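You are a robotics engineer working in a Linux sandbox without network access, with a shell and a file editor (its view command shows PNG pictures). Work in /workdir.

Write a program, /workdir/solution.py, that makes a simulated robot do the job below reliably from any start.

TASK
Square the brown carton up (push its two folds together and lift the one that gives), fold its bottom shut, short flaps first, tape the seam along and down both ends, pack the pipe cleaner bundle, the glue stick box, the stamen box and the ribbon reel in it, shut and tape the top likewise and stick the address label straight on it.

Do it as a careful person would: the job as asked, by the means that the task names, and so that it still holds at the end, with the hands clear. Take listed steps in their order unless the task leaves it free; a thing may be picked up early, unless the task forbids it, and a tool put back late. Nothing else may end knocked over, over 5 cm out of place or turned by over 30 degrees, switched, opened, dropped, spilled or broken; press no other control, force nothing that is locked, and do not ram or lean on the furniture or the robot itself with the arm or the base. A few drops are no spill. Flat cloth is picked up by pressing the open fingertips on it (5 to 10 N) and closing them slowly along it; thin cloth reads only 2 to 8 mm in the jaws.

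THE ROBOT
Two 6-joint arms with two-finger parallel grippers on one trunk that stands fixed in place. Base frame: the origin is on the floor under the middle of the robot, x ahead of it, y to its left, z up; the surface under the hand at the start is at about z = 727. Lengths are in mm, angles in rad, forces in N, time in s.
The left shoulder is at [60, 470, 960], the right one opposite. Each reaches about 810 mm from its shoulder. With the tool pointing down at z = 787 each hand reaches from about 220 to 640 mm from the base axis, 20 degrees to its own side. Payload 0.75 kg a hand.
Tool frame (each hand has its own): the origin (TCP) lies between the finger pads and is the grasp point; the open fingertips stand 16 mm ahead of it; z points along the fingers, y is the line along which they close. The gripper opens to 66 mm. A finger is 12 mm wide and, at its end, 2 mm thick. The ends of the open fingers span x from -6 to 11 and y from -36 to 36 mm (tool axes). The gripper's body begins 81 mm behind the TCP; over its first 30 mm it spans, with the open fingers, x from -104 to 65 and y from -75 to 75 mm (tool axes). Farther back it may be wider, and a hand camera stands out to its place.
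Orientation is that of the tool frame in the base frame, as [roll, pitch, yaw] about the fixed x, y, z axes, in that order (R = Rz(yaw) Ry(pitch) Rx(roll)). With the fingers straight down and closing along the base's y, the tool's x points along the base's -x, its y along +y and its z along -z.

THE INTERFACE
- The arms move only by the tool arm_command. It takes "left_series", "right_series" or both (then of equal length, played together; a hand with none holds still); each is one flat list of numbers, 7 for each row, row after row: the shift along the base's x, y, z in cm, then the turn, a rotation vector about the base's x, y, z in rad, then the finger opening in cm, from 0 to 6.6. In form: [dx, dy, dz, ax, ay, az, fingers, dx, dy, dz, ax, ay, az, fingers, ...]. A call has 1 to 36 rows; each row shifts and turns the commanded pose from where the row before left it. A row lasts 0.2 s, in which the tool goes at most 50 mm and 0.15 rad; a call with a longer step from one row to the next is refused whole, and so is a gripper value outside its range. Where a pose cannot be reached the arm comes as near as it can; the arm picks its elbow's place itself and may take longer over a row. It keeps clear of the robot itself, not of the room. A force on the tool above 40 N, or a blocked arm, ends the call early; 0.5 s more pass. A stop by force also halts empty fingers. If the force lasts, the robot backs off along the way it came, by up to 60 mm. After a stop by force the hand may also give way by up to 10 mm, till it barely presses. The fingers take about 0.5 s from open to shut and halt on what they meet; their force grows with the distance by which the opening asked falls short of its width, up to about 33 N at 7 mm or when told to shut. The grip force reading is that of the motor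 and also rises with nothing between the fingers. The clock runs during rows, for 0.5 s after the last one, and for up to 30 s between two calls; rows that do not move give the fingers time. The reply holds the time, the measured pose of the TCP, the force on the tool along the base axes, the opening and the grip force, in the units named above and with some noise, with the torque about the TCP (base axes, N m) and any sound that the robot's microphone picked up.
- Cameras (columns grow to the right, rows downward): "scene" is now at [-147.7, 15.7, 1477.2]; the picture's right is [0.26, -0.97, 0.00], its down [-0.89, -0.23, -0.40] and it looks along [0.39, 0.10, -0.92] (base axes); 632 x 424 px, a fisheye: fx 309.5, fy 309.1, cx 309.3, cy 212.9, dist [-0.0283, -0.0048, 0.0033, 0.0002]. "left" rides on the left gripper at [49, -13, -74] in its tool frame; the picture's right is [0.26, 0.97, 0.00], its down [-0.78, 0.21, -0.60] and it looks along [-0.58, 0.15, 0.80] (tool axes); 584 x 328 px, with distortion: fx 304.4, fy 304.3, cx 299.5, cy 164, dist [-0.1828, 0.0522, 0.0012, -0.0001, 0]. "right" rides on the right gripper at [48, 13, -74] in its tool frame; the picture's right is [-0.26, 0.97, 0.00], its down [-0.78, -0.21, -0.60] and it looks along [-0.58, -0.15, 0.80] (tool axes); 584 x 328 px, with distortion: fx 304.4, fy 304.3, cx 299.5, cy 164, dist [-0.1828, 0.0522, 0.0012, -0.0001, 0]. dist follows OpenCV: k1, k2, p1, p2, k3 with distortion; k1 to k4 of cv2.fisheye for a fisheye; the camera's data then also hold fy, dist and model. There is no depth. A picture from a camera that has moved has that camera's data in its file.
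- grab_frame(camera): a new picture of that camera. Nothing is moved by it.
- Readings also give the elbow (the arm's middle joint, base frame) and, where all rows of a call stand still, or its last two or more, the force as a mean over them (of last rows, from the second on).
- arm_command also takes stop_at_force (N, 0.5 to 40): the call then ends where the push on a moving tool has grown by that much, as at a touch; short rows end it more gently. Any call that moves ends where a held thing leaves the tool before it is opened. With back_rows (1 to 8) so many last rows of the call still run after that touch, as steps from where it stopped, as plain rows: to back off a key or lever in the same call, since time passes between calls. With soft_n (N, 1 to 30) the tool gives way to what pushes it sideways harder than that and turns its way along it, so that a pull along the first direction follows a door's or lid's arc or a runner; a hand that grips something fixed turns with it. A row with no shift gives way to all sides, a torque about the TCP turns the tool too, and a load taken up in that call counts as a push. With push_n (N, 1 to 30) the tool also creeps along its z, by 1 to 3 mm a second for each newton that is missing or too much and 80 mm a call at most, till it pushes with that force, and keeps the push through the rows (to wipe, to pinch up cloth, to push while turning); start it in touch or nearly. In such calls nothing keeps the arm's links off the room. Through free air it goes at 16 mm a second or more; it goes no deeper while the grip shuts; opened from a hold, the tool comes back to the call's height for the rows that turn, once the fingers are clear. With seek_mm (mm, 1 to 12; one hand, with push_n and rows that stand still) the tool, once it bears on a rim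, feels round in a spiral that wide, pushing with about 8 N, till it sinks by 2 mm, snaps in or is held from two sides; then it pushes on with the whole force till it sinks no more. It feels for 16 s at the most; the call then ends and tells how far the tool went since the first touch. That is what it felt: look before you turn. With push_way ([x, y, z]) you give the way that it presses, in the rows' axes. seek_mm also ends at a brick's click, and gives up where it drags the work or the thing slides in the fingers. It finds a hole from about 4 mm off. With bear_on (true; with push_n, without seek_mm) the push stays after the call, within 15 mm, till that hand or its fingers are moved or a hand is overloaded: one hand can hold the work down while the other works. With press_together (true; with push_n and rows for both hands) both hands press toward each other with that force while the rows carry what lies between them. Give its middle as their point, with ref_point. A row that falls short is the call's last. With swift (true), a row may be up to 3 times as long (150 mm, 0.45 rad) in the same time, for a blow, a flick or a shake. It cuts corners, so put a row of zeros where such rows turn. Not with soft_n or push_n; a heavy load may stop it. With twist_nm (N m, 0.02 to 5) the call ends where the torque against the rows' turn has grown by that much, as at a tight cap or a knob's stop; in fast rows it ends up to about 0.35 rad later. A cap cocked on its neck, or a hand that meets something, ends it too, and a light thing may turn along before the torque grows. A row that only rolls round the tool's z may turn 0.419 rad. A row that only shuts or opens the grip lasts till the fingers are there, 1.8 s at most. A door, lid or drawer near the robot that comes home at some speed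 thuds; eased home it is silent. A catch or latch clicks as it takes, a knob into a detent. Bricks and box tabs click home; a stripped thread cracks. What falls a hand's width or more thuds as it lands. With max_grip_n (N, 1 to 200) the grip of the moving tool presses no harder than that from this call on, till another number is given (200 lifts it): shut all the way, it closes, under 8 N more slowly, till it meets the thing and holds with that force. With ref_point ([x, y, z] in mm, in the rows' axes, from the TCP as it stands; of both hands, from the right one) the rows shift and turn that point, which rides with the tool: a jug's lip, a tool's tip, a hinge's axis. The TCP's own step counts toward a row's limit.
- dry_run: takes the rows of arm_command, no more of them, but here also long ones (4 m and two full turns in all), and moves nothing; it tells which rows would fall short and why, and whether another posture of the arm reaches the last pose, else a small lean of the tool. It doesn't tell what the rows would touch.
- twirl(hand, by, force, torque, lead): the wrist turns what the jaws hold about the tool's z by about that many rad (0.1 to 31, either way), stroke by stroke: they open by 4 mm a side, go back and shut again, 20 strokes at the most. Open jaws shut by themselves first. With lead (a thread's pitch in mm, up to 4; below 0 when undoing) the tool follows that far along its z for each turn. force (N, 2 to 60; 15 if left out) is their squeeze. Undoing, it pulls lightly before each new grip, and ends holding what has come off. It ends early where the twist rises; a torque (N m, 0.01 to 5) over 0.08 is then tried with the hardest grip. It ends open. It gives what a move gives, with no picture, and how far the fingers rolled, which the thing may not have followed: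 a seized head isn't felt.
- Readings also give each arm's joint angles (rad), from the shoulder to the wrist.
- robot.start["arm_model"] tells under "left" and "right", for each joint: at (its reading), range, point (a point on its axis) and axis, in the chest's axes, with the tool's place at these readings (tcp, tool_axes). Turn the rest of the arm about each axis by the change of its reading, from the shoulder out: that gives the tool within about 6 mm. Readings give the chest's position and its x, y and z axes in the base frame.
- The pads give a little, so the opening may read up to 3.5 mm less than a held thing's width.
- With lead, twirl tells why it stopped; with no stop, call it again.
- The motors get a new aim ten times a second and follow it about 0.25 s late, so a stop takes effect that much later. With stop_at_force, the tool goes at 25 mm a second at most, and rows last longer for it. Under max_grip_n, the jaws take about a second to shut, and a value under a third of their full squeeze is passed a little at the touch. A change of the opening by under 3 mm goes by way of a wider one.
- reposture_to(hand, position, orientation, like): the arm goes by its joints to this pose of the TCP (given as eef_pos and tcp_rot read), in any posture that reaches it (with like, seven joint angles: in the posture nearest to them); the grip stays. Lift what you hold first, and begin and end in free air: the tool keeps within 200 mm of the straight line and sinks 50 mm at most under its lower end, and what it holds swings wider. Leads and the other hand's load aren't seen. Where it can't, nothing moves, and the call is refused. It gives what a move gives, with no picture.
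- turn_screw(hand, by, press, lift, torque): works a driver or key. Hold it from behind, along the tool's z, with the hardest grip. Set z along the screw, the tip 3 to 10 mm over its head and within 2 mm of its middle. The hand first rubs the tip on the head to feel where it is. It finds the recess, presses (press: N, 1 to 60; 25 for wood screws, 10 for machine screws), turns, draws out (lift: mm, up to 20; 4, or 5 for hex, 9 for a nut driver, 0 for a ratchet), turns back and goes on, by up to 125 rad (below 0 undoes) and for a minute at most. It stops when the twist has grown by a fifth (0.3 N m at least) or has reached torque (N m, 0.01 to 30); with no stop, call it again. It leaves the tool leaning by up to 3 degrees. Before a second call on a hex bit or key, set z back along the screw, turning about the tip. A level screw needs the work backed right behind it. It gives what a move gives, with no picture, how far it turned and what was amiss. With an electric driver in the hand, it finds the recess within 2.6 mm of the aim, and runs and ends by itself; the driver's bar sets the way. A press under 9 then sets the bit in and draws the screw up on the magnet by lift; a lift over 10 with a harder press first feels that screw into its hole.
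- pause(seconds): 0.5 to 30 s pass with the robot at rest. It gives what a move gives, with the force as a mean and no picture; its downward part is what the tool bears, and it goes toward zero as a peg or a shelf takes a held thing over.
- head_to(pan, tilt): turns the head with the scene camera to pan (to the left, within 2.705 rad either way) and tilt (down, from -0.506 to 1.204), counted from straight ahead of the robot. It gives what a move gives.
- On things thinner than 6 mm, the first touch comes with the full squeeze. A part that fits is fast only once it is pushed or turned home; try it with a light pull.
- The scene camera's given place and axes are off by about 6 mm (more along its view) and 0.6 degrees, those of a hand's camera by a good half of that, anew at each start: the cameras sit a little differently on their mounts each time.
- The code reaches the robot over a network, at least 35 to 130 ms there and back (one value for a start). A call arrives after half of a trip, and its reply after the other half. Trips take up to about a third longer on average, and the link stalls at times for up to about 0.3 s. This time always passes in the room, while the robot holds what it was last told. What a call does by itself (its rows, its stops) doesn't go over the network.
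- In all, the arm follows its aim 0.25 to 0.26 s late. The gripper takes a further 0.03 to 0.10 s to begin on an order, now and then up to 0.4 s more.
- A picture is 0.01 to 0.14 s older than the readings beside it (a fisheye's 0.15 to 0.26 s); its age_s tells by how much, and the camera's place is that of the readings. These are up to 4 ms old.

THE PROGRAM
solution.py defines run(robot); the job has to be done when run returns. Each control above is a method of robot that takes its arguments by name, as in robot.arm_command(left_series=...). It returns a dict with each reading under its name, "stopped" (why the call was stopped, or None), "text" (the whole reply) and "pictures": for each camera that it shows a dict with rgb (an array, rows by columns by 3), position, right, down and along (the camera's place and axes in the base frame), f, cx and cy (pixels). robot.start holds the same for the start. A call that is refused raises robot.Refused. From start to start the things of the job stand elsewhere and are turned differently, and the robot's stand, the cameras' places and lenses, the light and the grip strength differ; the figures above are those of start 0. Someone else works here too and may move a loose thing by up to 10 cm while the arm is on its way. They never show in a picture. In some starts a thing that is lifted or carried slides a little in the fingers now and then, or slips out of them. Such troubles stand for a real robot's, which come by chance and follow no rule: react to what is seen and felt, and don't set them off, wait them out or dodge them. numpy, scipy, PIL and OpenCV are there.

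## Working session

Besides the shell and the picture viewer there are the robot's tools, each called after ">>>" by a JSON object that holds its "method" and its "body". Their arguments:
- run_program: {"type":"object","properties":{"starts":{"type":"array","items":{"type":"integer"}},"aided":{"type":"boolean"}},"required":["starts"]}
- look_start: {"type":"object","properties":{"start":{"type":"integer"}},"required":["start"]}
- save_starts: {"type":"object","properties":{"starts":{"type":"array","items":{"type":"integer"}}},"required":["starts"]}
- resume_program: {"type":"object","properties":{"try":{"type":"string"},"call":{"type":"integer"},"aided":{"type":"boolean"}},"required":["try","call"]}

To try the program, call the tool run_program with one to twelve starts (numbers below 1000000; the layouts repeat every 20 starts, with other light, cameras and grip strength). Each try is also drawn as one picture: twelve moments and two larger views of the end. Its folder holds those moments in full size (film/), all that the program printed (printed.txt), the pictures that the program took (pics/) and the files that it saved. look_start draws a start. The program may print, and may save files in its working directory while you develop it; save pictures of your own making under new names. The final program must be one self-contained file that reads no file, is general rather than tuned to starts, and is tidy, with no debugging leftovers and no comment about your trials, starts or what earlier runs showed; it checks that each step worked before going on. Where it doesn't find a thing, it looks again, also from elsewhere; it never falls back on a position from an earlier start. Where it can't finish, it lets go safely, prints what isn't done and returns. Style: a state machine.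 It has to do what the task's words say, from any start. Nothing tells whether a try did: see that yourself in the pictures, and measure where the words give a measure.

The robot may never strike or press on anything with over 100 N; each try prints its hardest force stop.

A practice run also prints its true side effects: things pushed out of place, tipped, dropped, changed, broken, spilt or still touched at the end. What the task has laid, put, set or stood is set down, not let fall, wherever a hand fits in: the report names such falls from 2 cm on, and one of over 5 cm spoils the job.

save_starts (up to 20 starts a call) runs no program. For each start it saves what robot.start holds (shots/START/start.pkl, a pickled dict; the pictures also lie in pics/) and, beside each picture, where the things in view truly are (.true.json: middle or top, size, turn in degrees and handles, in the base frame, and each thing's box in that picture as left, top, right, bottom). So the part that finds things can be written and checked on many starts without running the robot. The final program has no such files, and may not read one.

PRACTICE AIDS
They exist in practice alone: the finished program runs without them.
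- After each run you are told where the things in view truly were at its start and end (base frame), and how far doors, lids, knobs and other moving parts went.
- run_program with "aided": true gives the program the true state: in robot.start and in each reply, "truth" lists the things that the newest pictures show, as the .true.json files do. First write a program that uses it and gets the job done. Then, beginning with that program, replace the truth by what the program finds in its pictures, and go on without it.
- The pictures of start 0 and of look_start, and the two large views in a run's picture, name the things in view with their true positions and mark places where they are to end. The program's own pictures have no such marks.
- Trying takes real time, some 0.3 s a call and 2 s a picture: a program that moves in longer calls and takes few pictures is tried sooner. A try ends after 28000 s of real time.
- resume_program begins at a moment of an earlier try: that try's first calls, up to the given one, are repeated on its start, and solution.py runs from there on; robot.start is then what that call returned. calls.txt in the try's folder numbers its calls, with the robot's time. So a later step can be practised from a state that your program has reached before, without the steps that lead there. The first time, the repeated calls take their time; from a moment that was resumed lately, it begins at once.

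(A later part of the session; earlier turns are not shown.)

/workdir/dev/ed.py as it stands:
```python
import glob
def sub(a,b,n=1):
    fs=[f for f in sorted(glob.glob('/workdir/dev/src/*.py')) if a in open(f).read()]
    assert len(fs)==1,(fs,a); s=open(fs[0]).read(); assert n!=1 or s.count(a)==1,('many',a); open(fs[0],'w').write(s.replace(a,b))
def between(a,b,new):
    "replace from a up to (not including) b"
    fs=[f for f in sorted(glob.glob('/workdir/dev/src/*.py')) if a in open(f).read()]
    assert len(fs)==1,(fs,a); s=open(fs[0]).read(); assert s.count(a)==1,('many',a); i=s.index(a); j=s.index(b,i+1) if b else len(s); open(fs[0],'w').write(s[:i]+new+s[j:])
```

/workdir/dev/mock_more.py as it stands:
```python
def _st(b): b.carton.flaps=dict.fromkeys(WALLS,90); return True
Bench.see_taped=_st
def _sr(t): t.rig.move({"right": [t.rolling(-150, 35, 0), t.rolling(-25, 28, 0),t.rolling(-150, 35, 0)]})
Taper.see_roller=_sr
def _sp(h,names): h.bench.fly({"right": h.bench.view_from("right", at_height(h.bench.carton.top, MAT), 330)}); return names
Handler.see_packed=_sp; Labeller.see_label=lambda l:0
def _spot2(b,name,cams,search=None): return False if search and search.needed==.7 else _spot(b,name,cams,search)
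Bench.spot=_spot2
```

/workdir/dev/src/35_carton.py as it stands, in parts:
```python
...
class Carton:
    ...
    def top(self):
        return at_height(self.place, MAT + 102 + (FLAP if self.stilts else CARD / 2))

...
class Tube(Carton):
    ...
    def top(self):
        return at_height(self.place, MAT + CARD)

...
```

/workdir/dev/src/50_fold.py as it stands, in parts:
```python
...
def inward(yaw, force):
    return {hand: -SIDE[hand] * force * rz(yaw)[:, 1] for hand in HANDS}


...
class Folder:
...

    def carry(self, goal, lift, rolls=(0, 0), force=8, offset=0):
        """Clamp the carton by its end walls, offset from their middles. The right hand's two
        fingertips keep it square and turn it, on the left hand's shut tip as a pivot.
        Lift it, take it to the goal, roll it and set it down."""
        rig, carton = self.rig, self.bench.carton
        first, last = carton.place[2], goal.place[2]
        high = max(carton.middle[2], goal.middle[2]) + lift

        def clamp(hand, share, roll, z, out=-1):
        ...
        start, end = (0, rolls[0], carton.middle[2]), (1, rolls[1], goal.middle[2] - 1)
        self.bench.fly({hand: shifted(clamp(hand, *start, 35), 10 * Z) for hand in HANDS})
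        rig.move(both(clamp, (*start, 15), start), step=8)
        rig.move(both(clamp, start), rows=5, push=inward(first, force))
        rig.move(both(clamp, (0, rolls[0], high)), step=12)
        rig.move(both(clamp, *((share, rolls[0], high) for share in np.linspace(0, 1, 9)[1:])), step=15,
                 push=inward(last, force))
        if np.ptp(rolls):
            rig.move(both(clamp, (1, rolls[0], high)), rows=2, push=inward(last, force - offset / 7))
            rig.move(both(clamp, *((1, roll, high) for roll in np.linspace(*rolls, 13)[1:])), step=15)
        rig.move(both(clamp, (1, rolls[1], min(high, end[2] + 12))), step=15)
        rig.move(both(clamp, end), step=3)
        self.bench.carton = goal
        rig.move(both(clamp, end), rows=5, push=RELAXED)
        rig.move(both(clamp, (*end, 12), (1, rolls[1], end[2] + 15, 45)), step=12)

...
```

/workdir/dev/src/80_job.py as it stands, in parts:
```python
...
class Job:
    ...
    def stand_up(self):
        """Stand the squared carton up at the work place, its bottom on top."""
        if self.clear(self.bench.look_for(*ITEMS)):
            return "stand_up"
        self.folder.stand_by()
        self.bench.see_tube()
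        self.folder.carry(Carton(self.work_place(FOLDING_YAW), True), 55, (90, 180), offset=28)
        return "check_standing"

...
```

```bash
cd /workdir/dev; cat > /tmp/e.py <<'E'
exec(open('/workdir/dev/ed.py').read())
sub("push=inward(last, force - offset / 7))","push=inward(last, rolling_force))")
sub("rolls=(0, 0), force=8, offset=0):","rolls=(0, 0), force=8, rolling_force=8, offset=0):")
sub("55, (90, 180), offset=28)","55, (90, 180),\n                          rolling_force=4, offset=28)")
sub('''"""Stand the squared carton up at the work place, its bottom on top."""''','''"""Stand the squared carton up at the work place, its bottom on top. It is held
        lightly as it turns, or it would fold flat again."""''')
E
python3 /tmp/e.py; export OMP_NUM_THREADS=1; (python3 mock3.py 12 7 3 > /tmp/m1 2>&1 & python3 mock3.py 16 5 9 > /tmp/m2 2>&1; wait); cut -c1-200 /tmp/m1 /tmp/m2 | tail -20; ./bld fails=4 tmax=1400 roll=1
```

```text
12: t=313 calls=118 pics=31 cpu=10 ribb>[550 25 0] FAIL check_tape: the tape does not stick to the carton's end tape:142<tape:190
7: t=328 calls=126 pics=32 cpu=12 pipe>[310 145 0] drag-1[-60 80]>[ 364 -294 3] FAIL check_tape: the tape does not stick to the carton's end tape:142<tape:190
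3: t=306 calls=115 pics=30 cpu=5 drag-1[-20 40]>[ 437 -233 -8] FAIL check_tape: the tape does not stick to the carton's end tape:142<tape:190
16: t=303 calls=114 pics=30 cpu=9 drag-1[-20 0]>[ 421 -180 -3] FAIL check_tape: the tape does not stick to the carton's end tape:142<tape:190 fetch64:rjump=-0.6
5: t=322 calls=123 pics=31 cpu=11 drag1[-60 40]>[ 434 -268 4] drag-1[20 20]>[ 445 -249 8] FAIL check_tape: the tape does not stick to the carton's end tape:142<tape:190
9: t=351 calls=143 pics=34 cpu=9 pipe>[460 160 180] drag-1[20 0]>[ 344 -280 3] drag-1[ 0 20]>[ 344 -260 3] drag-1[ 0 40]>[ 343 -220 4] FAIL check_tape: the tape does not stick to the carton's end tape
```

```bash
cd /workdir/dev; grep -n "text\|heard" mock3.py | cut -c1-220; sed -n 1,200p mock3.py | wc
```

```text
15:        s.start,s.W=world(i); s.st=dict(s.start,text='',stopped=None,pictures={}); s.rig=Rig(s); s.c={h:a.command for h,a in s.rig.arms.items()}; s.warn={}; s.calls=0; s.pics=0
     66     326    4863
```

```bash
cd /workdir/dev; sed -i "15s/text=''/text='heard: rip, snap'/" mock3.py; export OMP_NUM_THREADS=1; (python3 mock3.py 12 7 3 > /tmp/m1 2>&1 & python3 mock3.py 16 5 9 > /tmp/m2 2>&1; wait); cut -c1-260 /tmp/m1 /tmp/m2 | tail -20
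```

```text
12: t=937 calls=380 pics=65 cpu=27 ribb>[550 25 0] glue>[310 115 0] stam>[415 70 180] ribb>[460 25 0]
7: t=913 calls=366 pics=60 cpu=37 pipe>[310 145 0] drag-1[-60 80]>[ 364 -294 3] pipe>None pipe>[310 115 0]
3: t=916 calls=367 pics=61 cpu=17 drag-1[-20 40]>[ 437 -233 -8] stam>[325 115 0] ribb>[415 70 90]
16: t=928 calls=376 pics=64 cpu=32 drag-1[-20 0]>[ 421 -180 -3] glue>[325 115 0] stam>[325 115 180] ribb>[400 70 45] fetch64:rjump=-0.6
5: t=906 calls=363 pics=59 cpu=26 drag1[-60 40]>[ 434 -268 4] drag-1[20 20]>[ 445 -249 8] ribb>[385 85 90]
9: t=980 calls=406 pics=68 cpu=21 pipe>[460 160 180] drag-1[20 0]>[ 344 -280 3] drag-1[ 0 20]>[ 344 -260 3] drag-1[ 0 40]>[ 343 -220 4] pipe>[340 -5 225] stam>[250 100 270] ribb>[325 115 0] pick62:r-glue=1.7 peel190:l-plat=0.9 peel193:l-plat=-0.3
```

>>> {"method": "run_program", "body": {"starts": [16,12,7,3,5,9], "aided": true}}

```text
start 16: the program ran to its end; ended at 215 s after 82 calls; force stops 0; side effects: none; picture: runs/040_start16/film.png
truly, at the start (base frame, mm): brown carton middle [433.0, -105.0, 729.0], turned -90.0 degrees; pipe cleaner bundle middle [383.0, 82.0, 737.0], turned 0.0 degrees; brown carton inside top [388.0, -105.0, 805.0], turned -90.0 degrees; glue stick box middle [363.0, 155.0, 734.0], turned -2.0 degrees; stamen box middle [376.0, 247.0, 739.0], turned -163.0 degrees; ribbon reel middle [488.0, 140.0, 737.0], turned 92.0 degrees; address label middle [556.0, 145.0, 800.0], turned -90.0 degrees; brown carton front bottom flap middle [344.0, -105.0, 729.0], turned to 0.0 degrees (shut 90.0, open 0.0); brown carton back bottom flap middle [344.0, -255.0, 738.0], turned to 0.0 degrees (shut 90.0, open 0.0); brown carton left bottom flap middle [348.0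, -75.0, 735.0], turned to 0.0 degrees (shut 90.0, open 0.0); brown carton back wall middle [433.0, -255.0, 738.0], turned to 178.0 degrees (shut 90.0, open 0.0); brown carton left wall middle [433.0, -75.0, 735.0], turned to 2.0 degrees (shut 90.0, open 0.0); brown carton front top flap middle [522.0, -105.0, 729.0], turned to 0.0 degrees (shut 90.0, open 0.0); brown carton back top flap middle [522.0, -255.0, 738.0], turned to 0.0 degrees (shut 90.0, open 0.0); brown carton left top flap middle [518.0, -75.0, 735.0], turned to 0.0 degrees (shut 90.0, open 0.0); label feeder middle [594.0, 145.0, 762.0], turned -90.0 degrees
truly, at the end (base frame, mm): brown carton middle [431.0, -97.0, 825.0], turned -94.0 degrees; pipe cleaner bundle middle [383.0, 82.0, 737.0], turned 0.0 degrees; glue stick box middle [363.0, 155.0, 734.0], turned -2.0 degrees; stamen box middle [376.0, 247.0, 739.0], turned -163.0 degrees; ribbon reel middle [488.0, 140.0, 737.0], turned 92.0 degrees; address label middle [556.0, 145.0, 800.0], turned -90.0 degrees; brown carton back bottom flap middle [331.0, -244.0, 827.0], turned to 0.0 degrees (shut 90.0, open 0.0); brown carton back wall middle [420.0, -250.0, 827.0], turned to 114.9 degrees (shut 90.0, open 0.0); brown carton left bottom flap middle [344.0, -123.0, 923.0], turned to 0.0 degrees (shut 90.0, open 0.0); brown carton left wall middle [429.0, -130.0, 923.0], turned to 65.1 degrees (shut 90.0, open 0.0); brown carton back top flap middle [508.0, -257.0, 827.0], turned to 0.0 degrees (shut 90.0, open 0.0); brown carton left top flap middle [514.0, -136.0, 923.0], turned to 0.0 degrees (shut 90.0, open 0.0); blue tape gun middle [462.0, -511.0, 754.0], turned 10.0 degrees; brown carton front bottom flap middle [343.0, -91.0,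 825.0], turned to 0.0 degrees (shut 90.0, open 0.0); brown carton right bottom flap middle [338.0, -211.0, 729.0], turned to 0.0 degrees (shut 90.0, open 0.0); brown carton right wall middle [422.0, -218.0, 729.0], turned to 65.1 degrees (shut 90.0, open 0.0)
truly, parts that move: brown carton front bottom flap turns from 90 (shut) to 0 (open) degrees: 0 at the start, 0 to 0 on the way, 0 at the end; brown carton back bottom flap turns from 90 (shut) to 0 (open) degrees: 0 at the start, 0 to 0 on the way, 0 at the end; brown carton left bottom flap turns from 90 (shut) to 0 (open) degrees: 0 at the start, 0 to 0 on the way, 0 at the end; brown carton back wall turns from 90 (shut) to 0 (open) degrees: 178 at the start, 45 to 178 on the way, 114.9 at the end; brown carton left wall turns from 90 (shut) to 0 (open) degrees: 2 at the start, 2 to 135 on the way, 65.1 at the end; brown carton front top flap turns from 90 (shut) to 0 (open) degrees: 0 at the start, 0 to 0.1 on the way, 0.1 at the end; brown carton back top flap turns from 90 (shut) to 0 (open) degrees: 0 at the start, 0 to 0 on the way, 0 at the end; brown carton left top flap turns from 90 (shut) to 0 (open) degrees: 0 at the start, 0 to 0 on the way, 0 at the end

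start 12: the program ran to its end; ended at 811 s after 343 calls; force stops 0; side effects: none; picture: runs/040_start12/film.png
truly, at the start (base frame, mm): brown carton middle [373.0, -198.0, 729.0], turned -91.0 degrees; pipe cleaner bundle middle [393.0, -8.0, 739.0], turned -36.0 degrees; brown carton inside top [329.0, -198.0, 805.0], turned -91.0 degrees; glue stick box middle [321.0, 139.0, 734.0], turned -9.0 degrees; stamen box middle [427.0, 111.0, 739.0], turned -167.0 degrees; ribbon reel middle [577.0, 37.0, 737.0], turned 5.0 degrees; address label middle [518.0, 145.0, 800.0], turned -93.0 degrees; brown carton back top flap middle [461.0, -349.0, 738.0], turned to 0.0 degrees (shut 90.0, open 0.0); brown carton back wall middle [372.0, -348.0, 738.0], turned to 178.0 degrees (shut 90.0, open 0.0); brown carton front top flap middle [462.0, -199.0, 729.0], turned to 0.0 degrees (shut 90.0, open 0.0); brown carton left top flap middle [459.0, -169.0, 735.0], turned to 0.0 degrees (shut 90.0, open 0.0); brown carton left wall middle [374.0, -168.0, 735.0], turned to 2.0 degrees (shut 90.0, open 0.0); brown carton back bottom flap middle [283.0, -347.0, 738.0], turned to 0.0 degrees (shut 90.0, open 0.0); blue tape gun middle [520.0, -559.0, 754.0], turned 13.0 degrees; label feeder middle [556.0, 143.0, 762.0], turned -93.0 degrees; brown carton front bottom flap middle [285.0, -197.0, 729.0], turned to 0.0 degrees (shut 90.0, open 0.0)
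truly, at the end (base frame, mm): brown carton middle [422.0, -185.0, 779.0], turned -87.0 degrees; pipe cleaner bundle middle [348.0, -248.0, 747.0], turned 1.0 degrees; brown carton inside top [346.0, -190.0, 735.0], turned -87.0 degrees; glue stick box middle [340.0, -137.0, 743.0], turned 3.0 degrees; stamen box middle [312.0, -192.0, 745.0], turned -87.0 degrees; ribbon reel middle [577.0, 37.0, 737.0], turned 5.0 degrees; address label middle [518.0, 145.0, 800.0], turned -93.0 degrees; brown carton right top flap middle [352.0, -297.0, 864.0], turned to 0.1 degrees (shut 90.0, open 0.0); brown carton back top flap middle [240.0, -196.0, 855.0], turned to -49.9 degrees (shut 90.0, open 0.0); brown carton right wall middle [352.0, -297.0, 779.0], turned to 89.9 degrees (shut 90.0, open 0.0); hamper tray middle [416.0, 390.0, 740.0], turned -90.0 degrees
truly, parts that move: brown carton back top flap turns from 90 (shut) to 0 (open) degrees: 0 at the start, -99.7 to 3.6 on the way, -49.9 at the end; brown carton back wall turns from 90 (shut) to 0 (open) degrees: 178 at the start, 45 to 178 on the way, 90.1 at the end; brown carton front top flap turns from 90 (shut) to 0 (open) degrees: 0 at the start, -98.7 to 6.4 on the way, -48.7 at the end; brown carton left top flap turns from 90 (shut) to 0 (open) degrees: 0 at the start, -1 to 0 on the way, -0.8 at the end; brown carton left wall turns from 90 (shut) to 0 (open) degrees: 2 at the start, 2 to 135 on the way, 89.9 at the end; brown carton back bottom flap turns from 90 (shut) to 0 (open) degrees: 0 at the start, -0.8 to 90.3 on the way, 90 at the end; brown carton front bottom flap turns from 90 (shut) to 0 (open) degrees: 0 at the start, -0.3 to 90.3 on the way, 90.1 at the end; brown carton left bottom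 flap turns from 90 (shut) to 0 (open) degrees: 0 at the start, 0 to 129.9 on the way, 89.8 at the end

start 7: the program ran to its end; ended at 392 s after 167 calls; force stops 0; side effects: none; picture: runs/040_start7/film.png
truly, at the start (base frame, mm): brown carton middle [388.0, -304.0, 729.0], turned -78.0 degrees; pipe cleaner bundle middle [313.0, -68.0, 737.0], turned -3.0 degrees; brown carton inside top [345.0, -313.0, 805.0], turned -78.0 degrees; glue stick box middle [304.0, -11.0, 734.0], turned -1.0 degrees; stamen box middle [291.0, 66.0, 739.0], turned -165.0 degrees; ribbon reel middle [386.0, 75.0, 737.0], turned 41.0 degrees; address label middle [513.0, -22.0, 800.0], turned -87.0 degrees; brown carton back wall middle [418.0, -451.0, 738.0], turned to 178.0 degrees (shut 90.0, open 0.0); label feeder middle [551.0, -20.0, 762.0], turned -87.0 degrees; brown carton back bottom flap middle [331.0, -469.0, 738.0], turned to 0.0 degrees (shut 90.0, open 0.0); brown carton back top flap middle [505.0, -433.0, 738.0], turned to 0.0 degrees (shut 90.0, open 0.0); brown carton left wall middle [382.0, -275.0, 735.0], turned to 2.0 degrees (shut 90.0, open 0.0); brown carton front bottom flap middle [301.0, -322.0, 729.0], turned to 0.0 degrees (shut 90.0, open 0.0); brown carton left bottom flap middle [299.0, -292.0, 735.0], turned to 0.0 degrees (shut 90.0, open 0.0); brown carton front top flap middle [475.0, -286.0, 729.0], turned to 0.0 degrees (shut 90.0, open 0.0); brown carton left top flap middle [466.0, -258.0, 735.0], turned to 0.0 degrees (shut 90.0, open 0.0)
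truly, at the end (base frame, mm): brown carton middle [391.0, -217.0, 729.0], turned -87.0 degrees; pipe cleaner bundle middle [510.0, 88.0, 737.0], turned 0.0 degrees; brown carton inside top [346.0, -220.0, 805.0], turned -87.0 degrees; glue stick box middle [304.0, -11.0, 734.0], turned -1.0 degrees; stamen box middle [291.0, 66.0, 739.0], turned -165.0 degrees; ribbon reel middle [386.0, 75.0, 737.0], turned 41.0 degrees; address label middle [513.0, -22.0, 800.0], turned -87.0 degrees; brown carton right bottom flap middle [312.0, -327.0, 806.0], turned to 0.2 degrees (shut 90.0, open 0.0); brown carton right wall middle [397.0, -323.0, 806.0], turned to 91.1 degrees (shut 90.0, open 0.0); brown carton left wall middle [385.0, -109.0, 806.0], turned to 91.1 degrees (shut 90.0, open 0.0); brown carton left bottom flap middle [300.0, -114.0, 806.0], turned to 0.0 degrees (shut 90.0, open 0.0); brown carton back bottom flap middle [302.0, -219.0, 882.0], turned to 0.0 degrees (shut 90.0, open 0.0); brown carton right top flap middle [481.0, -317.0, 806.0], turned to 0.7 degrees (shut 90.0, open 0.0); brown carton back wall middle [391.0, -214.0, 882.0], turned to 88.9 degrees (shut 90.0, open 0.0); brown carton left top flap middle [470.0, -104.0, 806.0], turned to -0.2 degrees (shut 90.0, open 0.0); brown carton back top flap middle [479.0, -209.0, 882.0], turned to 0.0 degrees (shut 90.0, open 0.0)
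truly, parts that move: brown carton back wall turns from 90 (shut) to 0 (open) degrees: 178 at the start, 45 to 178 on the way, 88.9 at the end; brown carton back bottom flap turns from 90 (shut) to 0 (open) degrees: 0 at the start, 0 to 0 on the way, 0 at the end; brown carton back top flap turns from 90 (shut) to 0 (open) degrees: 0 at the start, 0 to 0 on the way, 0 at the end; brown carton left wall turns from 90 (shut) to 0 (open) degrees: 2 at the start, 2 to 135 on the way, 91.1 at the end; brown carton front bottom flap turns from 90 (shut) to 0 (open) degrees: 0 at the start, 0 to 0 on the way, 0 at the end; brown carton left bottom flap turns from 90 (shut) to 0 (open) degrees: 0 at the start, 0 to 0 on the way, 0 at the end; brown carton front top flap turns from 90 (shut) to 0 (open) degrees: 0 at the start, -0.6 to 5.4 on the way, 1.3 at the end; brown carton left top flap turns from 90 (shut) to 0 (open) degrees: 0 at the start, -1 to 0.2 on the way, -0.2 at the end

start 3: the program ran to its end; ended at 283 s after 113 calls; force stops 0; side effects: none; picture: runs/040_start3/film.png
truly, at the start (base frame, mm): brown carton middle [453.0, -197.0, 729.0], turned -94.0 degrees; pipe cleaner bundle middle [411.0, 34.0, 737.0], turned -2.0 degrees; brown carton inside top [408.0, -194.0, 805.0], turned -94.0 degrees; glue stick box middle [355.0, 89.0, 734.0], turned 0.0 degrees; stamen box middle [351.0, 151.0, 739.0], turned -8.0 degrees; ribbon reel middle [456.0, 103.0, 737.0], turned 170.0 degrees; address label middle [557.0, 93.0, 800.0], turned -92.0 degrees; brown carton left bottom flap middle [370.0, -161.0, 735.0], turned to 0.0 degrees (shut 90.0, open 0.0); brown carton front bottom flap middle [364.0, -191.0, 729.0],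 turned to 0.0 degrees (shut 90.0, open 0.0); brown carton left wall middle [454.0, -167.0, 735.0], turned to 2.0 degrees (shut 90.0, open 0.0); brown carton back bottom flap middle [355.0, -341.0, 738.0], turned to 0.0 degrees (shut 90.0, open 0.0); brown carton back wall middle [443.0, -346.0, 738.0], turned to 178.0 degrees (shut 90.0, open 0.0); brown carton left top flap middle [539.0, -172.0, 735.0], turned to 0.0 degrees (shut 90.0, open 0.0); brown carton front top flap middle [541.0, -202.0, 729.0], turned to 0.0 degrees (shut 90.0, open 0.0); brown carton back top flap middle [532.0, -352.0, 738.0], turned to 0.0 degrees (shut 90.0, open 0.0); label feeder middle [595.0, 92.0, 762.0], turned -92.0 degrees
truly, at the end (base frame, mm): brown carton middle [457.0, -181.0, 729.0], turned -106.0 degrees; pipe cleaner bundle middle [411.0, 35.0, 737.0], turned -2.0 degrees; brown carton inside top [414.0, -169.0, 805.0], turned -106.0 degrees; glue stick box middle [355.0, 89.0, 734.0], turned 0.0 degrees; stamen box middle [351.0, 151.0, 739.0], turned -8.0 degrees; ribbon reel middle [456.0, 103.0, 737.0], turned 170.0 degrees; address label middle [557.0, 93.0, 800.0], turned -92.0 degrees; brown carton right wall middle [429.0, -281.0, 806.0], turned to 92.3 degrees (shut 90.0, open 0.0); brown carton left wall middle [487.0, -75.0, 806.0], turned to 92.3 degrees (shut 90.0, open 0.0); brown carton right top flap middle [511.0, -304.0, 806.0], turned to 0.0 degrees (shut 90.0, open 0.0); brown carton right bottom flap middle [347.0, -258.0, 806.0], turned to 0.0 degrees (shut 90.0, open 0.0); brown carton left top flap middle [569.0, -98.0, 806.0], turned to 0.0 degrees (shut 90.0, open 0.0); brown carton left bottom flap middle [405.0, -52.0, 806.0], turned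 to 0.0 degrees (shut 90.0, open 0.0); label feeder middle [595.0, 92.0, 762.0], turned -92.0 degrees; blue tape gun middle [445.0, -548.0, 754.0], turned 11.0 degrees; brown carton back wall middle [459.0, -175.0, 882.0], turned to 87.7 degrees (shut 90.0, open 0.0)
truly, parts that move: brown carton left bottom flap turns from 90 (shut) to 0 (open) degrees: 0 at the start, 0 to 0 on the way, 0 at the end; brown carton front bottom flap turns from 90 (shut) to 0 (open) degrees: 0 at the start, 0 to 0.6 on the way, 0.6 at the end; brown carton left wall turns from 90 (shut) to 0 (open) degrees: 2 at the start, 2 to 135 on the way, 92.3 at the end; brown carton back bottom flap turns from 90 (shut) to 0 (open) degrees: 0 at the start, 0 to 0 on the way, 0 at the end; brown carton back wall turns from 90 (shut) to 0 (open) degrees: 178 at the start, 45 to 178 on the way, 87.7 at the end; brown carton left top flap turns from 90 (shut) to 0 (open) degrees: 0 at the start, 0 to 0 on the way, 0 at the end; brown carton front top flap turns from 90 (shut) to 0 (open) degrees: 0 at the start, 0 to 0.3 on the way, 0.3 at the end; brown carton back top flap turns from 90 (shut) to 0 (open) degrees: 0 at the start, 0 to 0 on the way, 0 at the end

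start 5: the program ran to its end; ended at 379 s after 161 calls; force stops 0; side effects: none; picture: runs/040_start5/film.png
truly, at the start (base frame, mm): pipe cleaner bundle middle [311.0, -17.0, 737.0], turned 3.0 degrees; brown carton inside top [433.0, -229.0, 805.0], turned -96.0 degrees; glue stick box middle [344.0, 49.0, 734.0], turned 3.0 degrees; stamen box middle [272.0, 124.0, 739.0], turned 80.0 degrees; ribbon reel middle [424.0, 126.0, 737.0], turned 148.0 degrees; address label middle [553.0, 54.0, 800.0], turned -88.0 degrees; brown carton left bottom flap middle [396.0, -195.0, 735.0], turned to 0.0 degrees (shut 90.0, open 0.0); brown carton front bottom flap middle [389.0, -224.0, 729.0], turned to 0.0 degrees (shut 90.0, open 0.0); brown carton left wall middle [480.0, -204.0, 735.0], turned to 2.0 degrees (shut 90.0, open 0.0); brown carton back bottom flap middle [372.0, -373.0, 738.0], turned to 0.0 degrees (shut 90.0, open 0.0); brown carton back wall middle [461.0, -383.0, 738.0], turned to 178.0 degrees (shut 90.0, open 0.0); brown carton left top flap middle [565.0, -213.0, 735.0], turned to 0.0 degrees (shut 90.0, open 0.0); brown carton front top flap middle [565.0, -243.0, 729.0], turned to 0.0 degrees (shut 90.0, open 0.0); brown carton back top flap middle [549.0, -392.0, 738.0], turned to 0.0 degrees (shut 90.0, open 0.0); label feeder middle [591.0, 55.0, 762.0], turned -88.0 degrees; hamper tray middle [366.0, 340.0, 740.0], turned -90.0 degrees
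truly, at the end (base frame, mm): brown carton middle [389.0, -216.0, 729.0], turned -87.0 degrees; pipe cleaner bundle middle [311.0, -17.0, 737.0], turned 3.0 degrees; brown carton inside top [344.0, -219.0, 805.0], turned -87.0 degrees; glue stick box middle [344.0, 49.0, 734.0], turned 3.0 degrees; stamen box middle [272.0, 124.0, 739.0], turned 80.0 degrees; ribbon reel middle [424.0, 126.0, 737.0], turned 148.0 degrees; address label middle [553.0, 54.0, 800.0], turned -88.0 degrees; brown carton right bottom flap middle [310.0, -326.0, 806.0], turned to 0.0 degrees (shut 90.0, open 0.0); brown carton right wall middle [395.0, -321.0, 806.0], turned to 91.1 degrees (shut 90.0, open 0.0); brown carton left wall middle [382.0, -108.0, 806.0], turned to 91.1 degrees (shut 90.0, open 0.0); brown carton back bottom flap middle [300.0, -218.0, 882.0], turned to 0.0 degrees (shut 90.0, open 0.0); brown carton left bottom flap middle [297.0, -113.0, 806.0], turned to 0.0 degrees (shut 90.0, open 0.0); brown carton back wall middle [388.0, -213.0, 882.0], turned to 88.9 degrees (shut 90.0, open 0.0); blue tape gun middle [382.0, -611.0, 754.0], turned 8.0 degrees; brown carton right top flap middle [480.0, -316.0, 806.0], turned to 0.0 degrees (shut 90.0, open 0.0); brown carton left top flap middle [467.0, -103.0, 806.0], turned to 0.0 degrees (shut 90.0, open 0.0)
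truly, parts that move: brown carton left bottom flap turns from 90 (shut) to 0 (open) degrees: 0 at the start, 0 to 0 on the way, 0 at the end; brown carton front bottom flap turns from 90 (shut) to 0 (open) degrees: 0 at the start, 0 to 0.1 on the way, 0 at the end; brown carton left wall turns from 90 (shut) to 0 (open) degrees: 2 at the start, 2 to 135 on the way, 91.1 at the end; brown carton back bottom flap turns from 90 (shut) to 0 (open) degrees: 0 at the start, 0 to 0 on the way, 0 at the end; brown carton back wall turns from 90 (shut) to 0 (open) degrees: 178 at the start, 45 to 178 on the way, 88.9 at the end; brown carton left top flap turns from 90 (shut) to 0 (open) degrees: 0 at the start, 0 to 0 on the way, 0 at the end; brown carton front top flap turns from 90 (shut) to 0 (open) degrees: 0 at the start, 0 to 4.4 on the way, 1.3 at the end; brown carton back top flap turns from 90 (shut) to 0 (open) degrees: 0 at the start, 0 to 0 on the way, 0 at the end

start 9: the program ran to its end; ended at 525 s after 235 calls; force stops 0; side effects: none; picture: runs/040_start9/film.png
truly, at the start (base frame, mm): brown carton middle [333.0, -205.0, 729.0], turned -90.0 degrees; pipe cleaner bundle middle [343.0, -56.0, 739.0], turned -169.0 degrees; brown carton inside top [288.0, -205.0, 805.0], turned -90.0 degrees; glue stick box middle [298.0, 42.0, 734.0], turned -136.0 degrees; stamen box middle [233.0, 132.0, 739.0], turned -86.0 degrees; ribbon reel middle [333.0, 132.0, 737.0], turned -90.0 degrees; address label middle [456.0, 45.0, 800.0], turned -90.0 degrees; brown carton back top flap middle [422.0, -355.0, 738.0], turned to 0.0 degrees (shut 90.0, open 0.0); label feeder middle [494.0, 45.0, 762.0], turned -90.0 degrees;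 brown carton back wall middle [333.0, -355.0, 738.0], turned to 178.0 degrees (shut 90.0, open 0.0); brown carton front top flap middle [422.0, -205.0, 729.0], turned to 0.0 degrees (shut 90.0, open 0.0); brown carton left top flap middle [418.0, -175.0, 735.0], turned to 0.0 degrees (shut 90.0, open 0.0); brown carton left wall middle [333.0, -175.0, 735.0], turned to 2.0 degrees (shut 90.0, open 0.0); brown carton back bottom flap middle [244.0, -355.0, 738.0], turned to 0.0 degrees (shut 90.0, open 0.0); brown carton left bottom flap middle [248.0, -175.0, 735.0], turned to 0.0 degrees (shut 90.0, open 0.0); carton leaflet middle [727.0, -300.0, 858.0], turned -90.0 degrees
truly, at the end (base frame, mm): brown carton middle [300.0, -259.0, 853.0], turned -45.0 degrees; pipe cleaner bundle middle [471.0, 158.0, 737.0], turned 180.0 degrees; brown carton inside top [354.0, -206.0, 898.0], turned -45.0 degrees; glue stick box middle [298.0, 42.0, 734.0], turned -136.0 degrees; stamen box middle [233.0, 132.0, 739.0], turned -86.0 degrees; ribbon reel middle [333.0, 132.0, 737.0], turned -90.0 degrees; address label middle [456.0, 45.0, 800.0], turned -90.0 degrees; brown carton left bottom flap middle [306.0, -157.0, 902.0], turned to 86.7 degrees (shut 90.0, open 0.0); brown carton back bottom flap middle [389.0, -171.0, 930.0], turned to 47.7 degrees (shut 90.0, open 0.0); brown carton front bottom flap middle [320.0, -240.0, 930.0], turned to 47.7 degrees (shut 90.0, open 0.0); brown carton right bottom flap middle [403.0, -255.0, 902.0], turned to 86.7 degrees (shut 90.0, open 0.0); brown carton left wall middle [280.0, -129.0, 853.0], turned to 89.9 degrees (shut 90.0, open 0.0); brown carton right wall middle [429.0, -282.0, 853.0], turned to 89.9 degrees (shut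 90.0, open 0.0); brown carton back wall middle [409.0, -152.0, 853.0], turned to 90.1 degrees (shut 90.0, open 0.0); blue tape gun middle [360.0, -608.0, 754.0], turned 10.0 degrees; label feeder middle [494.0, 45.0, 762.0], turned -90.0 degrees
truly, parts that move: brown carton back top flap turns from 90 (shut) to 0 (open) degrees: 0 at the start, 0 to 3.8 on the way, 1 at the end; brown carton back wall turns from 90 (shut) to 0 (open) degrees: 178 at the start, 45 to 178 on the way, 90.1 at the end; brown carton front top flap turns from 90 (shut) to 0 (open) degrees: 0 at the start, -1.1 to 1.1 on the way, 0.3 at the end; brown carton left top flap turns from 90 (shut) to 0 (open) degrees: 0 at the start, 0 to 0 on the way, 0 at the end; brown carton left wall turns from 90 (shut) to 0 (open) degrees: 2 at the start, 2 to 135 on the way, 89.9 at the end; brown carton back bottom flap turns from 90 (shut) to 0 (open) degrees: 0 at the start, -4.9 to 90.3 on the way, 47.7 at the end; brown carton left bottom flap turns from 90 (shut) to 0 (open) degrees: 0 at the start, 0 to 130 on the way, 86.7 at the end; brown carton front bottom flap turns from 90 (shut) to 0 (open) degrees: 0 at the start, -1.5 to 90.3 on the way, 47.7 at the end
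```

```bash
cd /workdir/dev; for s in 16 7 3 5; do echo "--- $s"; ./pr 040_start$s 130 | grep -v "spot\|roller" | tail -22; done
```

```text
--- 16
#29 52s == survey -> make_room 
#30 52s   flat [ 438.3 -182.2   -0.3] err [ 5.3 -2.2 -0.3]
#37 65s   drag [ 438.3 -182.2   -0.3] -1 [-20.   0.] plan [ 426.4 -182.5   -3.7] got [ 425.7 -179.    -4. ]
#37 65s == make_room -> make_room lw=2
#39 68s   flat [ 430.4 -181.5   -4.7] err [ 4.8 -2.5 -0.7]
#39 68s == make_room -> square 
#53 110s == square -> check_square lw=65
#56 115s   tube [ 430.4 -181.5   -4.7] 90 0.0
#56 115s == check_square -> None lw=65 rw=65
#56 115s check_square: the carton does not look as it should
#63 141s   tube [ 430.4 -181.5   -4.7] 90 0.0
#63 141s == check_square -> None lw=65 rw=65
#63 141s check_square: the carton does not look as it should
#70 168s   tube [ 430.4 -181.5   -4.7] 90 0.0
#70 168s == check_square -> None lw=65 rw=65
#70 168s check_square: the carton does not look as it should
#77 192s   tube [ 430.4 -181.5   -4.7] 90 0.0
#77 192s == check_square -> None lw=65 rw=65
#77 192s check_square: the carton does not look as it should
--- 7
#100 223s   tube [ 390.  -284.     3.2] 90 0.44
#111 249s == stand_up -> check_standing lw=87
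#113 255s   fit [ 333.  -196.     6.2] err [72.5 13.4  2.2] 0.2 [0, 0, 0, 0]
#113 255s   fit [ 331.5 -195.5    3.5] err [71.  13.9 -0.5] 0.19 [0, 0, 0, 0]
#113 255s == check_standing -> None lw=87
#113 255s check_standing: the carton does not look as it should
#120 267s   tube [ 385.  -267.5    3.8] 87 0.46
#120 267s == check_square -> stand_up lw=87
#124 281s   tube [ 387.  -268.     3.8] 87 0.46
#135 307s == stand_up -> check_standing lw=70
#137 313s   fit [ 326.5 -184.    11.2] err [75.1 29.6  7.8] 0.12 [0, 0, 0, 0]
#137 313s   fit [ 318.  -157.5    3. ] err [66.6 56.1 -0.4] 0.18 [0, 0, 0, 0]
#137 313s == check_standing -> None lw=70
#137 313s check_standing: the carton does not look as it should
#144 326s   tube [ 375.5 -250.     2.8] 78 0.35
#144 326s == check_square -> stand_up lw=70
#148 340s   tube [ 374.5 -230.     3.5] 70 0.44
#160 376s == stand_up -> check_standing lw=91
#162 382s   fit [ 336.5 -218.     2.2] err [73.1  3.6 -1.2] 0.19 [0, 0, 0, 0]
#162 382s   fit [ 336.5 -218.     2.2] err [73.1  3.6 -1.2] 0.19 [0, 0, 0, 0]
#162 382s == check_standing -> None lw=91
#162 382s check_standing: the carton does not look as it should
--- 3
#37 70s   drag [ 448.4 -275.4   -3.7] -1 [-40.  60.] plan [ 428.  -218.1  -12.1] got [ 430.  -213.2  -13. ]
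#37 70s == make_room -> make_room lw=2
#39 72s   flat [ 429.5 -218.6  -13.6] err [-0.5 -5.4 -0.6]
#39 72s == make_room -> square 
#53 116s == square -> check_square lw=77
#56 121s   tube [ 436.  -208.1  -13.6] 74 0.4
#56 121s == check_square -> square lw=77
#66 171s == square -> check_square lw=92
#69 176s   tube [ 443.  -228.1  -17.3] 81 0.35
#69 176s == check_square -> stand_up lw=92
#73 189s   tube [ 437.  -253.1  -15.1] 93 0.4
#75 195s == stand_up -> None lw=92
#75 195s stand_up: the left arm would run into a joint's stop
#84 216s   tube [ 437.  -254.1  -15.1] 93 0.41
#86 223s == stand_up -> None lw=92
#86 223s stand_up: the left arm would run into a joint's stop
#95 243s   tube [ 438.  -255.1  -14.8] 93 0.4
#97 249s == stand_up -> None lw=92
#97 249s stand_up: the left arm would run into a joint's stop
#106 270s   tube [ 437.5 -255.1  -14.8] 93 0.4
#108 276s == stand_up -> None lw=92
#108 276s stand_up: the left arm would run into a joint's stop
--- 5
#95 216s   tube [ 392.5 -293.5    3. ] 90 0.45
#106 244s == stand_up -> check_standing lw=91
#108 250s   fit [ 342.  -215.5    2.8] err [77.6  6.1 -0.7] 0.17 [0, 0, 0, 0]
#108 250s   fit [ 443.5 -209.5   -3.2] err [179.1  12.1  -6.7] 0.16 [0, 0, 0, 0]
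#108 250s == check_standing -> None lw=91
#108 250s check_standing: the carton does not look as it should
#115 262s   tube [ 385. -292.    1.] 90 0.35
#115 262s == check_square -> stand_up lw=91
#119 276s   tube [ 395.  -289.5    3. ] 90 0.46
#130 303s == stand_up -> check_standing lw=91
#132 309s   fit [ 342.  -207.5    5.8] err [78.6  5.3  2.9] 0.17 [0, 0, 0, 0]
#132 309s   fit [ 439.  -207.    -2.5] err [175.6   5.8  -5.4] 0.18 [0, 0, 0, 0]
#132 309s == check_standing -> None lw=91
#132 309s check_standing: the carton does not look as it should
#139 320s   tube [ 385. -282.    1.] 90 0.38
#139 320s == check_square -> stand_up lw=91
#143 335s   tube [ 392.5 -282.5    2. ] 90 0.45
#154 361s == stand_up -> check_standing lw=91
#156 367s   fit [ 339.5 -220.5    4. ] err [78.1  3.1  0.6] 0.16 [0, 0, 0, 0]
#156 367s   fit [ 439.  -214.    -2.5] err [177.6   9.6  -5.9] 0.16 [0, 0, 0, 0]
#156 367s == check_standing -> None lw=91
#156 367s check_standing: the carton does not look as it should
```

```bash
cd /workdir/dev; for s in 12 9; do echo "--- $s"; ./pr 040_start$s 130 | grep -v "roller" | tail -16; done; python3 tr.py 040_start5 96 106; python3 tr.py 040_start16 46 53
```

```text
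--- 12
#306 740s   spot stamen box True 1 [8.3 1.1 0.4] 1.0
#309 746s   pick stamen box left [434.8 111.5 756. ] 46.6
#314 752s   put [415.  70. 756.]
#315 753s == pack -> pack bbf=90 btf=-50 fbf=90 ftf=-49 lbf=90 lw=90
#317 757s   spot ribbon reel True 1 [9.4 2.  0. ] 0.97
#318 757s   fit [ 353.5 -191.5    2.8] err [ 7.9  0.9 -0.7] 0.38 [-50, -54, 2, 2]
#321 766s   spot stamen box True 1 [8.  0.9 0.3] 1.0
#324 771s   pick stamen box right [408.4  65.7 756.5] 49.0
#331 785s   put [ 323.7 -189.3  767.4]
#332 788s == pack -> check_packed bbf=90 btf=-50 fbf=90 ftf=-49 lbf=90 lw=90 rbf=90 rw=90
#335 798s   packed ['stamen box'] ('pipe', array([ -8.2, -56.2,  20. ]), -2, 0) ('glue', array([-10.9,  55.1,  16. ]), 0, 0) ('sta
#335 798s == check_packed -> pack bbf=90 btf=-50 ftf=-49 lbf=90 lw=90 rw=90
#337 803s   spot ribbon reel True 1 [9.4 2.  0. ] 0.97
#338 803s   fit [ 353.  -189.     2.5] err [ 7.4  1.4 -0.9] 0.37 [-50, -54, 2, 2]
#338 803s == pack -> None btf=-50 rbf=90 rw=90
#338 803s pack: cannot get any item within the right hand's reach
--- 9
#177 390s   fit [ 357.5 -209.    44.8] err [ 3.1 -3.2  0.2] 0.45 [52, 46, 85, 73]
#182 404s == tape -> None bbf=48 fbf=48 lbf=87 lw=90 rbf=87
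#182 404s tape: the left arm does not reach [ 309. -160. 1004.]
#196 437s   fit [ 355.  -207.5   44.8] err [-0.1 -2.3  0.2] 0.37 [90, 90, 90, 90]
#196 437s == check_tape -> None bbf=48 fbf=48 lbf=87 lw=90 rbf=87
#196 437s check_tape: the tape does not cover the seam
#203 445s   fit [ 357.5 -208.5   44.5] err [ 2.4 -3.3 -0.1] 0.43 [52, 46, 85, 71]
#203 445s == turn_for_taping -> fetch_gun bbf=48 fbf=48 lbf=87 lw=90 rbf=87
#205 451s   spot tape gun True 1 [ 1.8 -1.8 -0.6] 0.91
#211 472s == fetch_gun -> tape bbf=48 fbf=48 lbf=87 lw=90
#212 472s   fit [ 356.  -208.    44.5] err [ 1.6 -2.2 -0.1] 0.43 [50, 46, 83, 71]
#216 486s == tape -> None bbf=48 fbf=48 lbf=87 lw=90 rbf=87
#216 486s tape: the left arm does not reach [ 308. -159. 1004.]
#230 518s   fit [ 355.  -208.    44.8] err [-0.1 -2.8  0.2] 0.37 [90, 90, 90, 90]
#230 518s == check_tape -> None bbf=48 fbf=48 lbf=87 lw=90 rbf=87
#230 518s check_tape: the tape does not cover the seam
 96  222 L[381.9 -72.3 839.7] F[-4 4 1] w0 R[397.7 -361.4 842.9] F[-3 0 2] w66 C[ 389 -219  729] y3 t0 lw=91
 97  224 L[384. -107.5 830.2] F[-2 5 1] w0 R[395.8 -327.  832.5] F[2 -1 -3] w66 C[ 389 -218  729] y3 t0 lw=91
 98  226 L[383.4 -109.  829.6] F[-2 14 3] w0 R[395. -325.6 832. ] F[1 -12 -1] w66 C[ 389 -216  729] y3 t0 lw=90
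 99  228 L[380.9 -108.6 923.3] F[1 10 -5] w0 R[394.9 -324.1 936.3] F[3 -12 -3] w66 C[ 388 -214  828] y3 t3 lw=87
100  231 L[353.2 -90.3 928.8] F[5 5 -2] w0 R[366.7 -306.5 936.2] F[3 -11 -2] w66 C[ 359 -197  830] y3 t1 lw=89
101  232 L[353.2 -90.4 929.8] F[4 -1 -2] w0 R[366.8 -306.4 936.4] F[2 -5 -3] w66 C[ 360 -197  831] y4 t1 lw=89
102  237 L[382.6 -89.2 908.8] F[-2 6 1] w0 R[392.2 -312.5 901.3] F[-4 -5 0] w66 C[ 338 -192  809] y3 t29 lw=91
103  239 L[378.6 -88.7 864.3] F[1 3 1] w0 R[389.9 -307.2 858.2] F[0 -4 2] w66 C[ 378 -209  749] y3 t9 lw=105 ftf=3
104  240 L[377.6 -89.9 850.5] F[0 3 2] w0 R[390.5 -305.5 848.8] F[1 -4 6] w66 C[ 388 -215  741] y4 t7 lw=108
105  242 L[382.4 -86.1 848.3] F[-1 1 1] w0 R[393.3 -311.3 844.9] F[-2 0 1] w66 C[ 391 -214  729] y3 t0 lw=99
106  244 L[379.4 -41.5 862.6] F[2 -4 -3] w0 R[395.8 -358.5 859.9] F[0 1 -3] w66 C[ 391 -214  729] y3 t0 lw=91
 46   86 L[443.2 -1.5 729.5] F[-1 13 4] w0 R[416.1 -339.7 811.2] F[0 -9 -1] w0 C[ 384 -106  806] y-4 t0 lw=33
 47   88 L[437.4 -6.4 728.8] F[-1 3 0] w0 R[419.2 -288.1 865.3] F[0 -3 -2] w0 C[ 381 -113  807] y-3 t0 lw=63
 48   90 L[437.4 -6.4 728.8] F[-1 3 2] w0 R[422.6 -261.6 878.2] F[-2 -2 -1] w0 C[ 381 -113  808] y-3 t0 lw=74
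 49   98 L[426.6 -101.3 906.9] F[-3 5 1] w0 R[425. -225.5 880.3] F[-3 -4 1] w0 C[ 376 -192  878] y-31 t0 lw=135
 50  101 L[427. -101.2 905.6] F[-2 4 0] w0 R[425.6 -225.2 880.9] F[-2 -4 0] w0 C[ 376 -192  878] y-31 t0 lw=135
 51  106 L[442. -15.1 789.6] F[-1 1 1] w0 R[425.5 -242.2 864.4] F[5 1 -1] w0 C[ 381 -170  856] y-4 t0 lw=68
 52  108 L[444.4 -0. 733.7] F[-4 4 2] w0 R[427.3 -219.9 874.5] F[-2 -1 1] w0 C[ 383 -151  859] y-4 t0 lw=65
 53  110 L[448.7 39.5 770.3] F[4 -4 -3] w0 R[424.3 -268.6 874.9] F[5 2 -1] w0 C[ 382 -163  857] y-4 t0 lw=65
```

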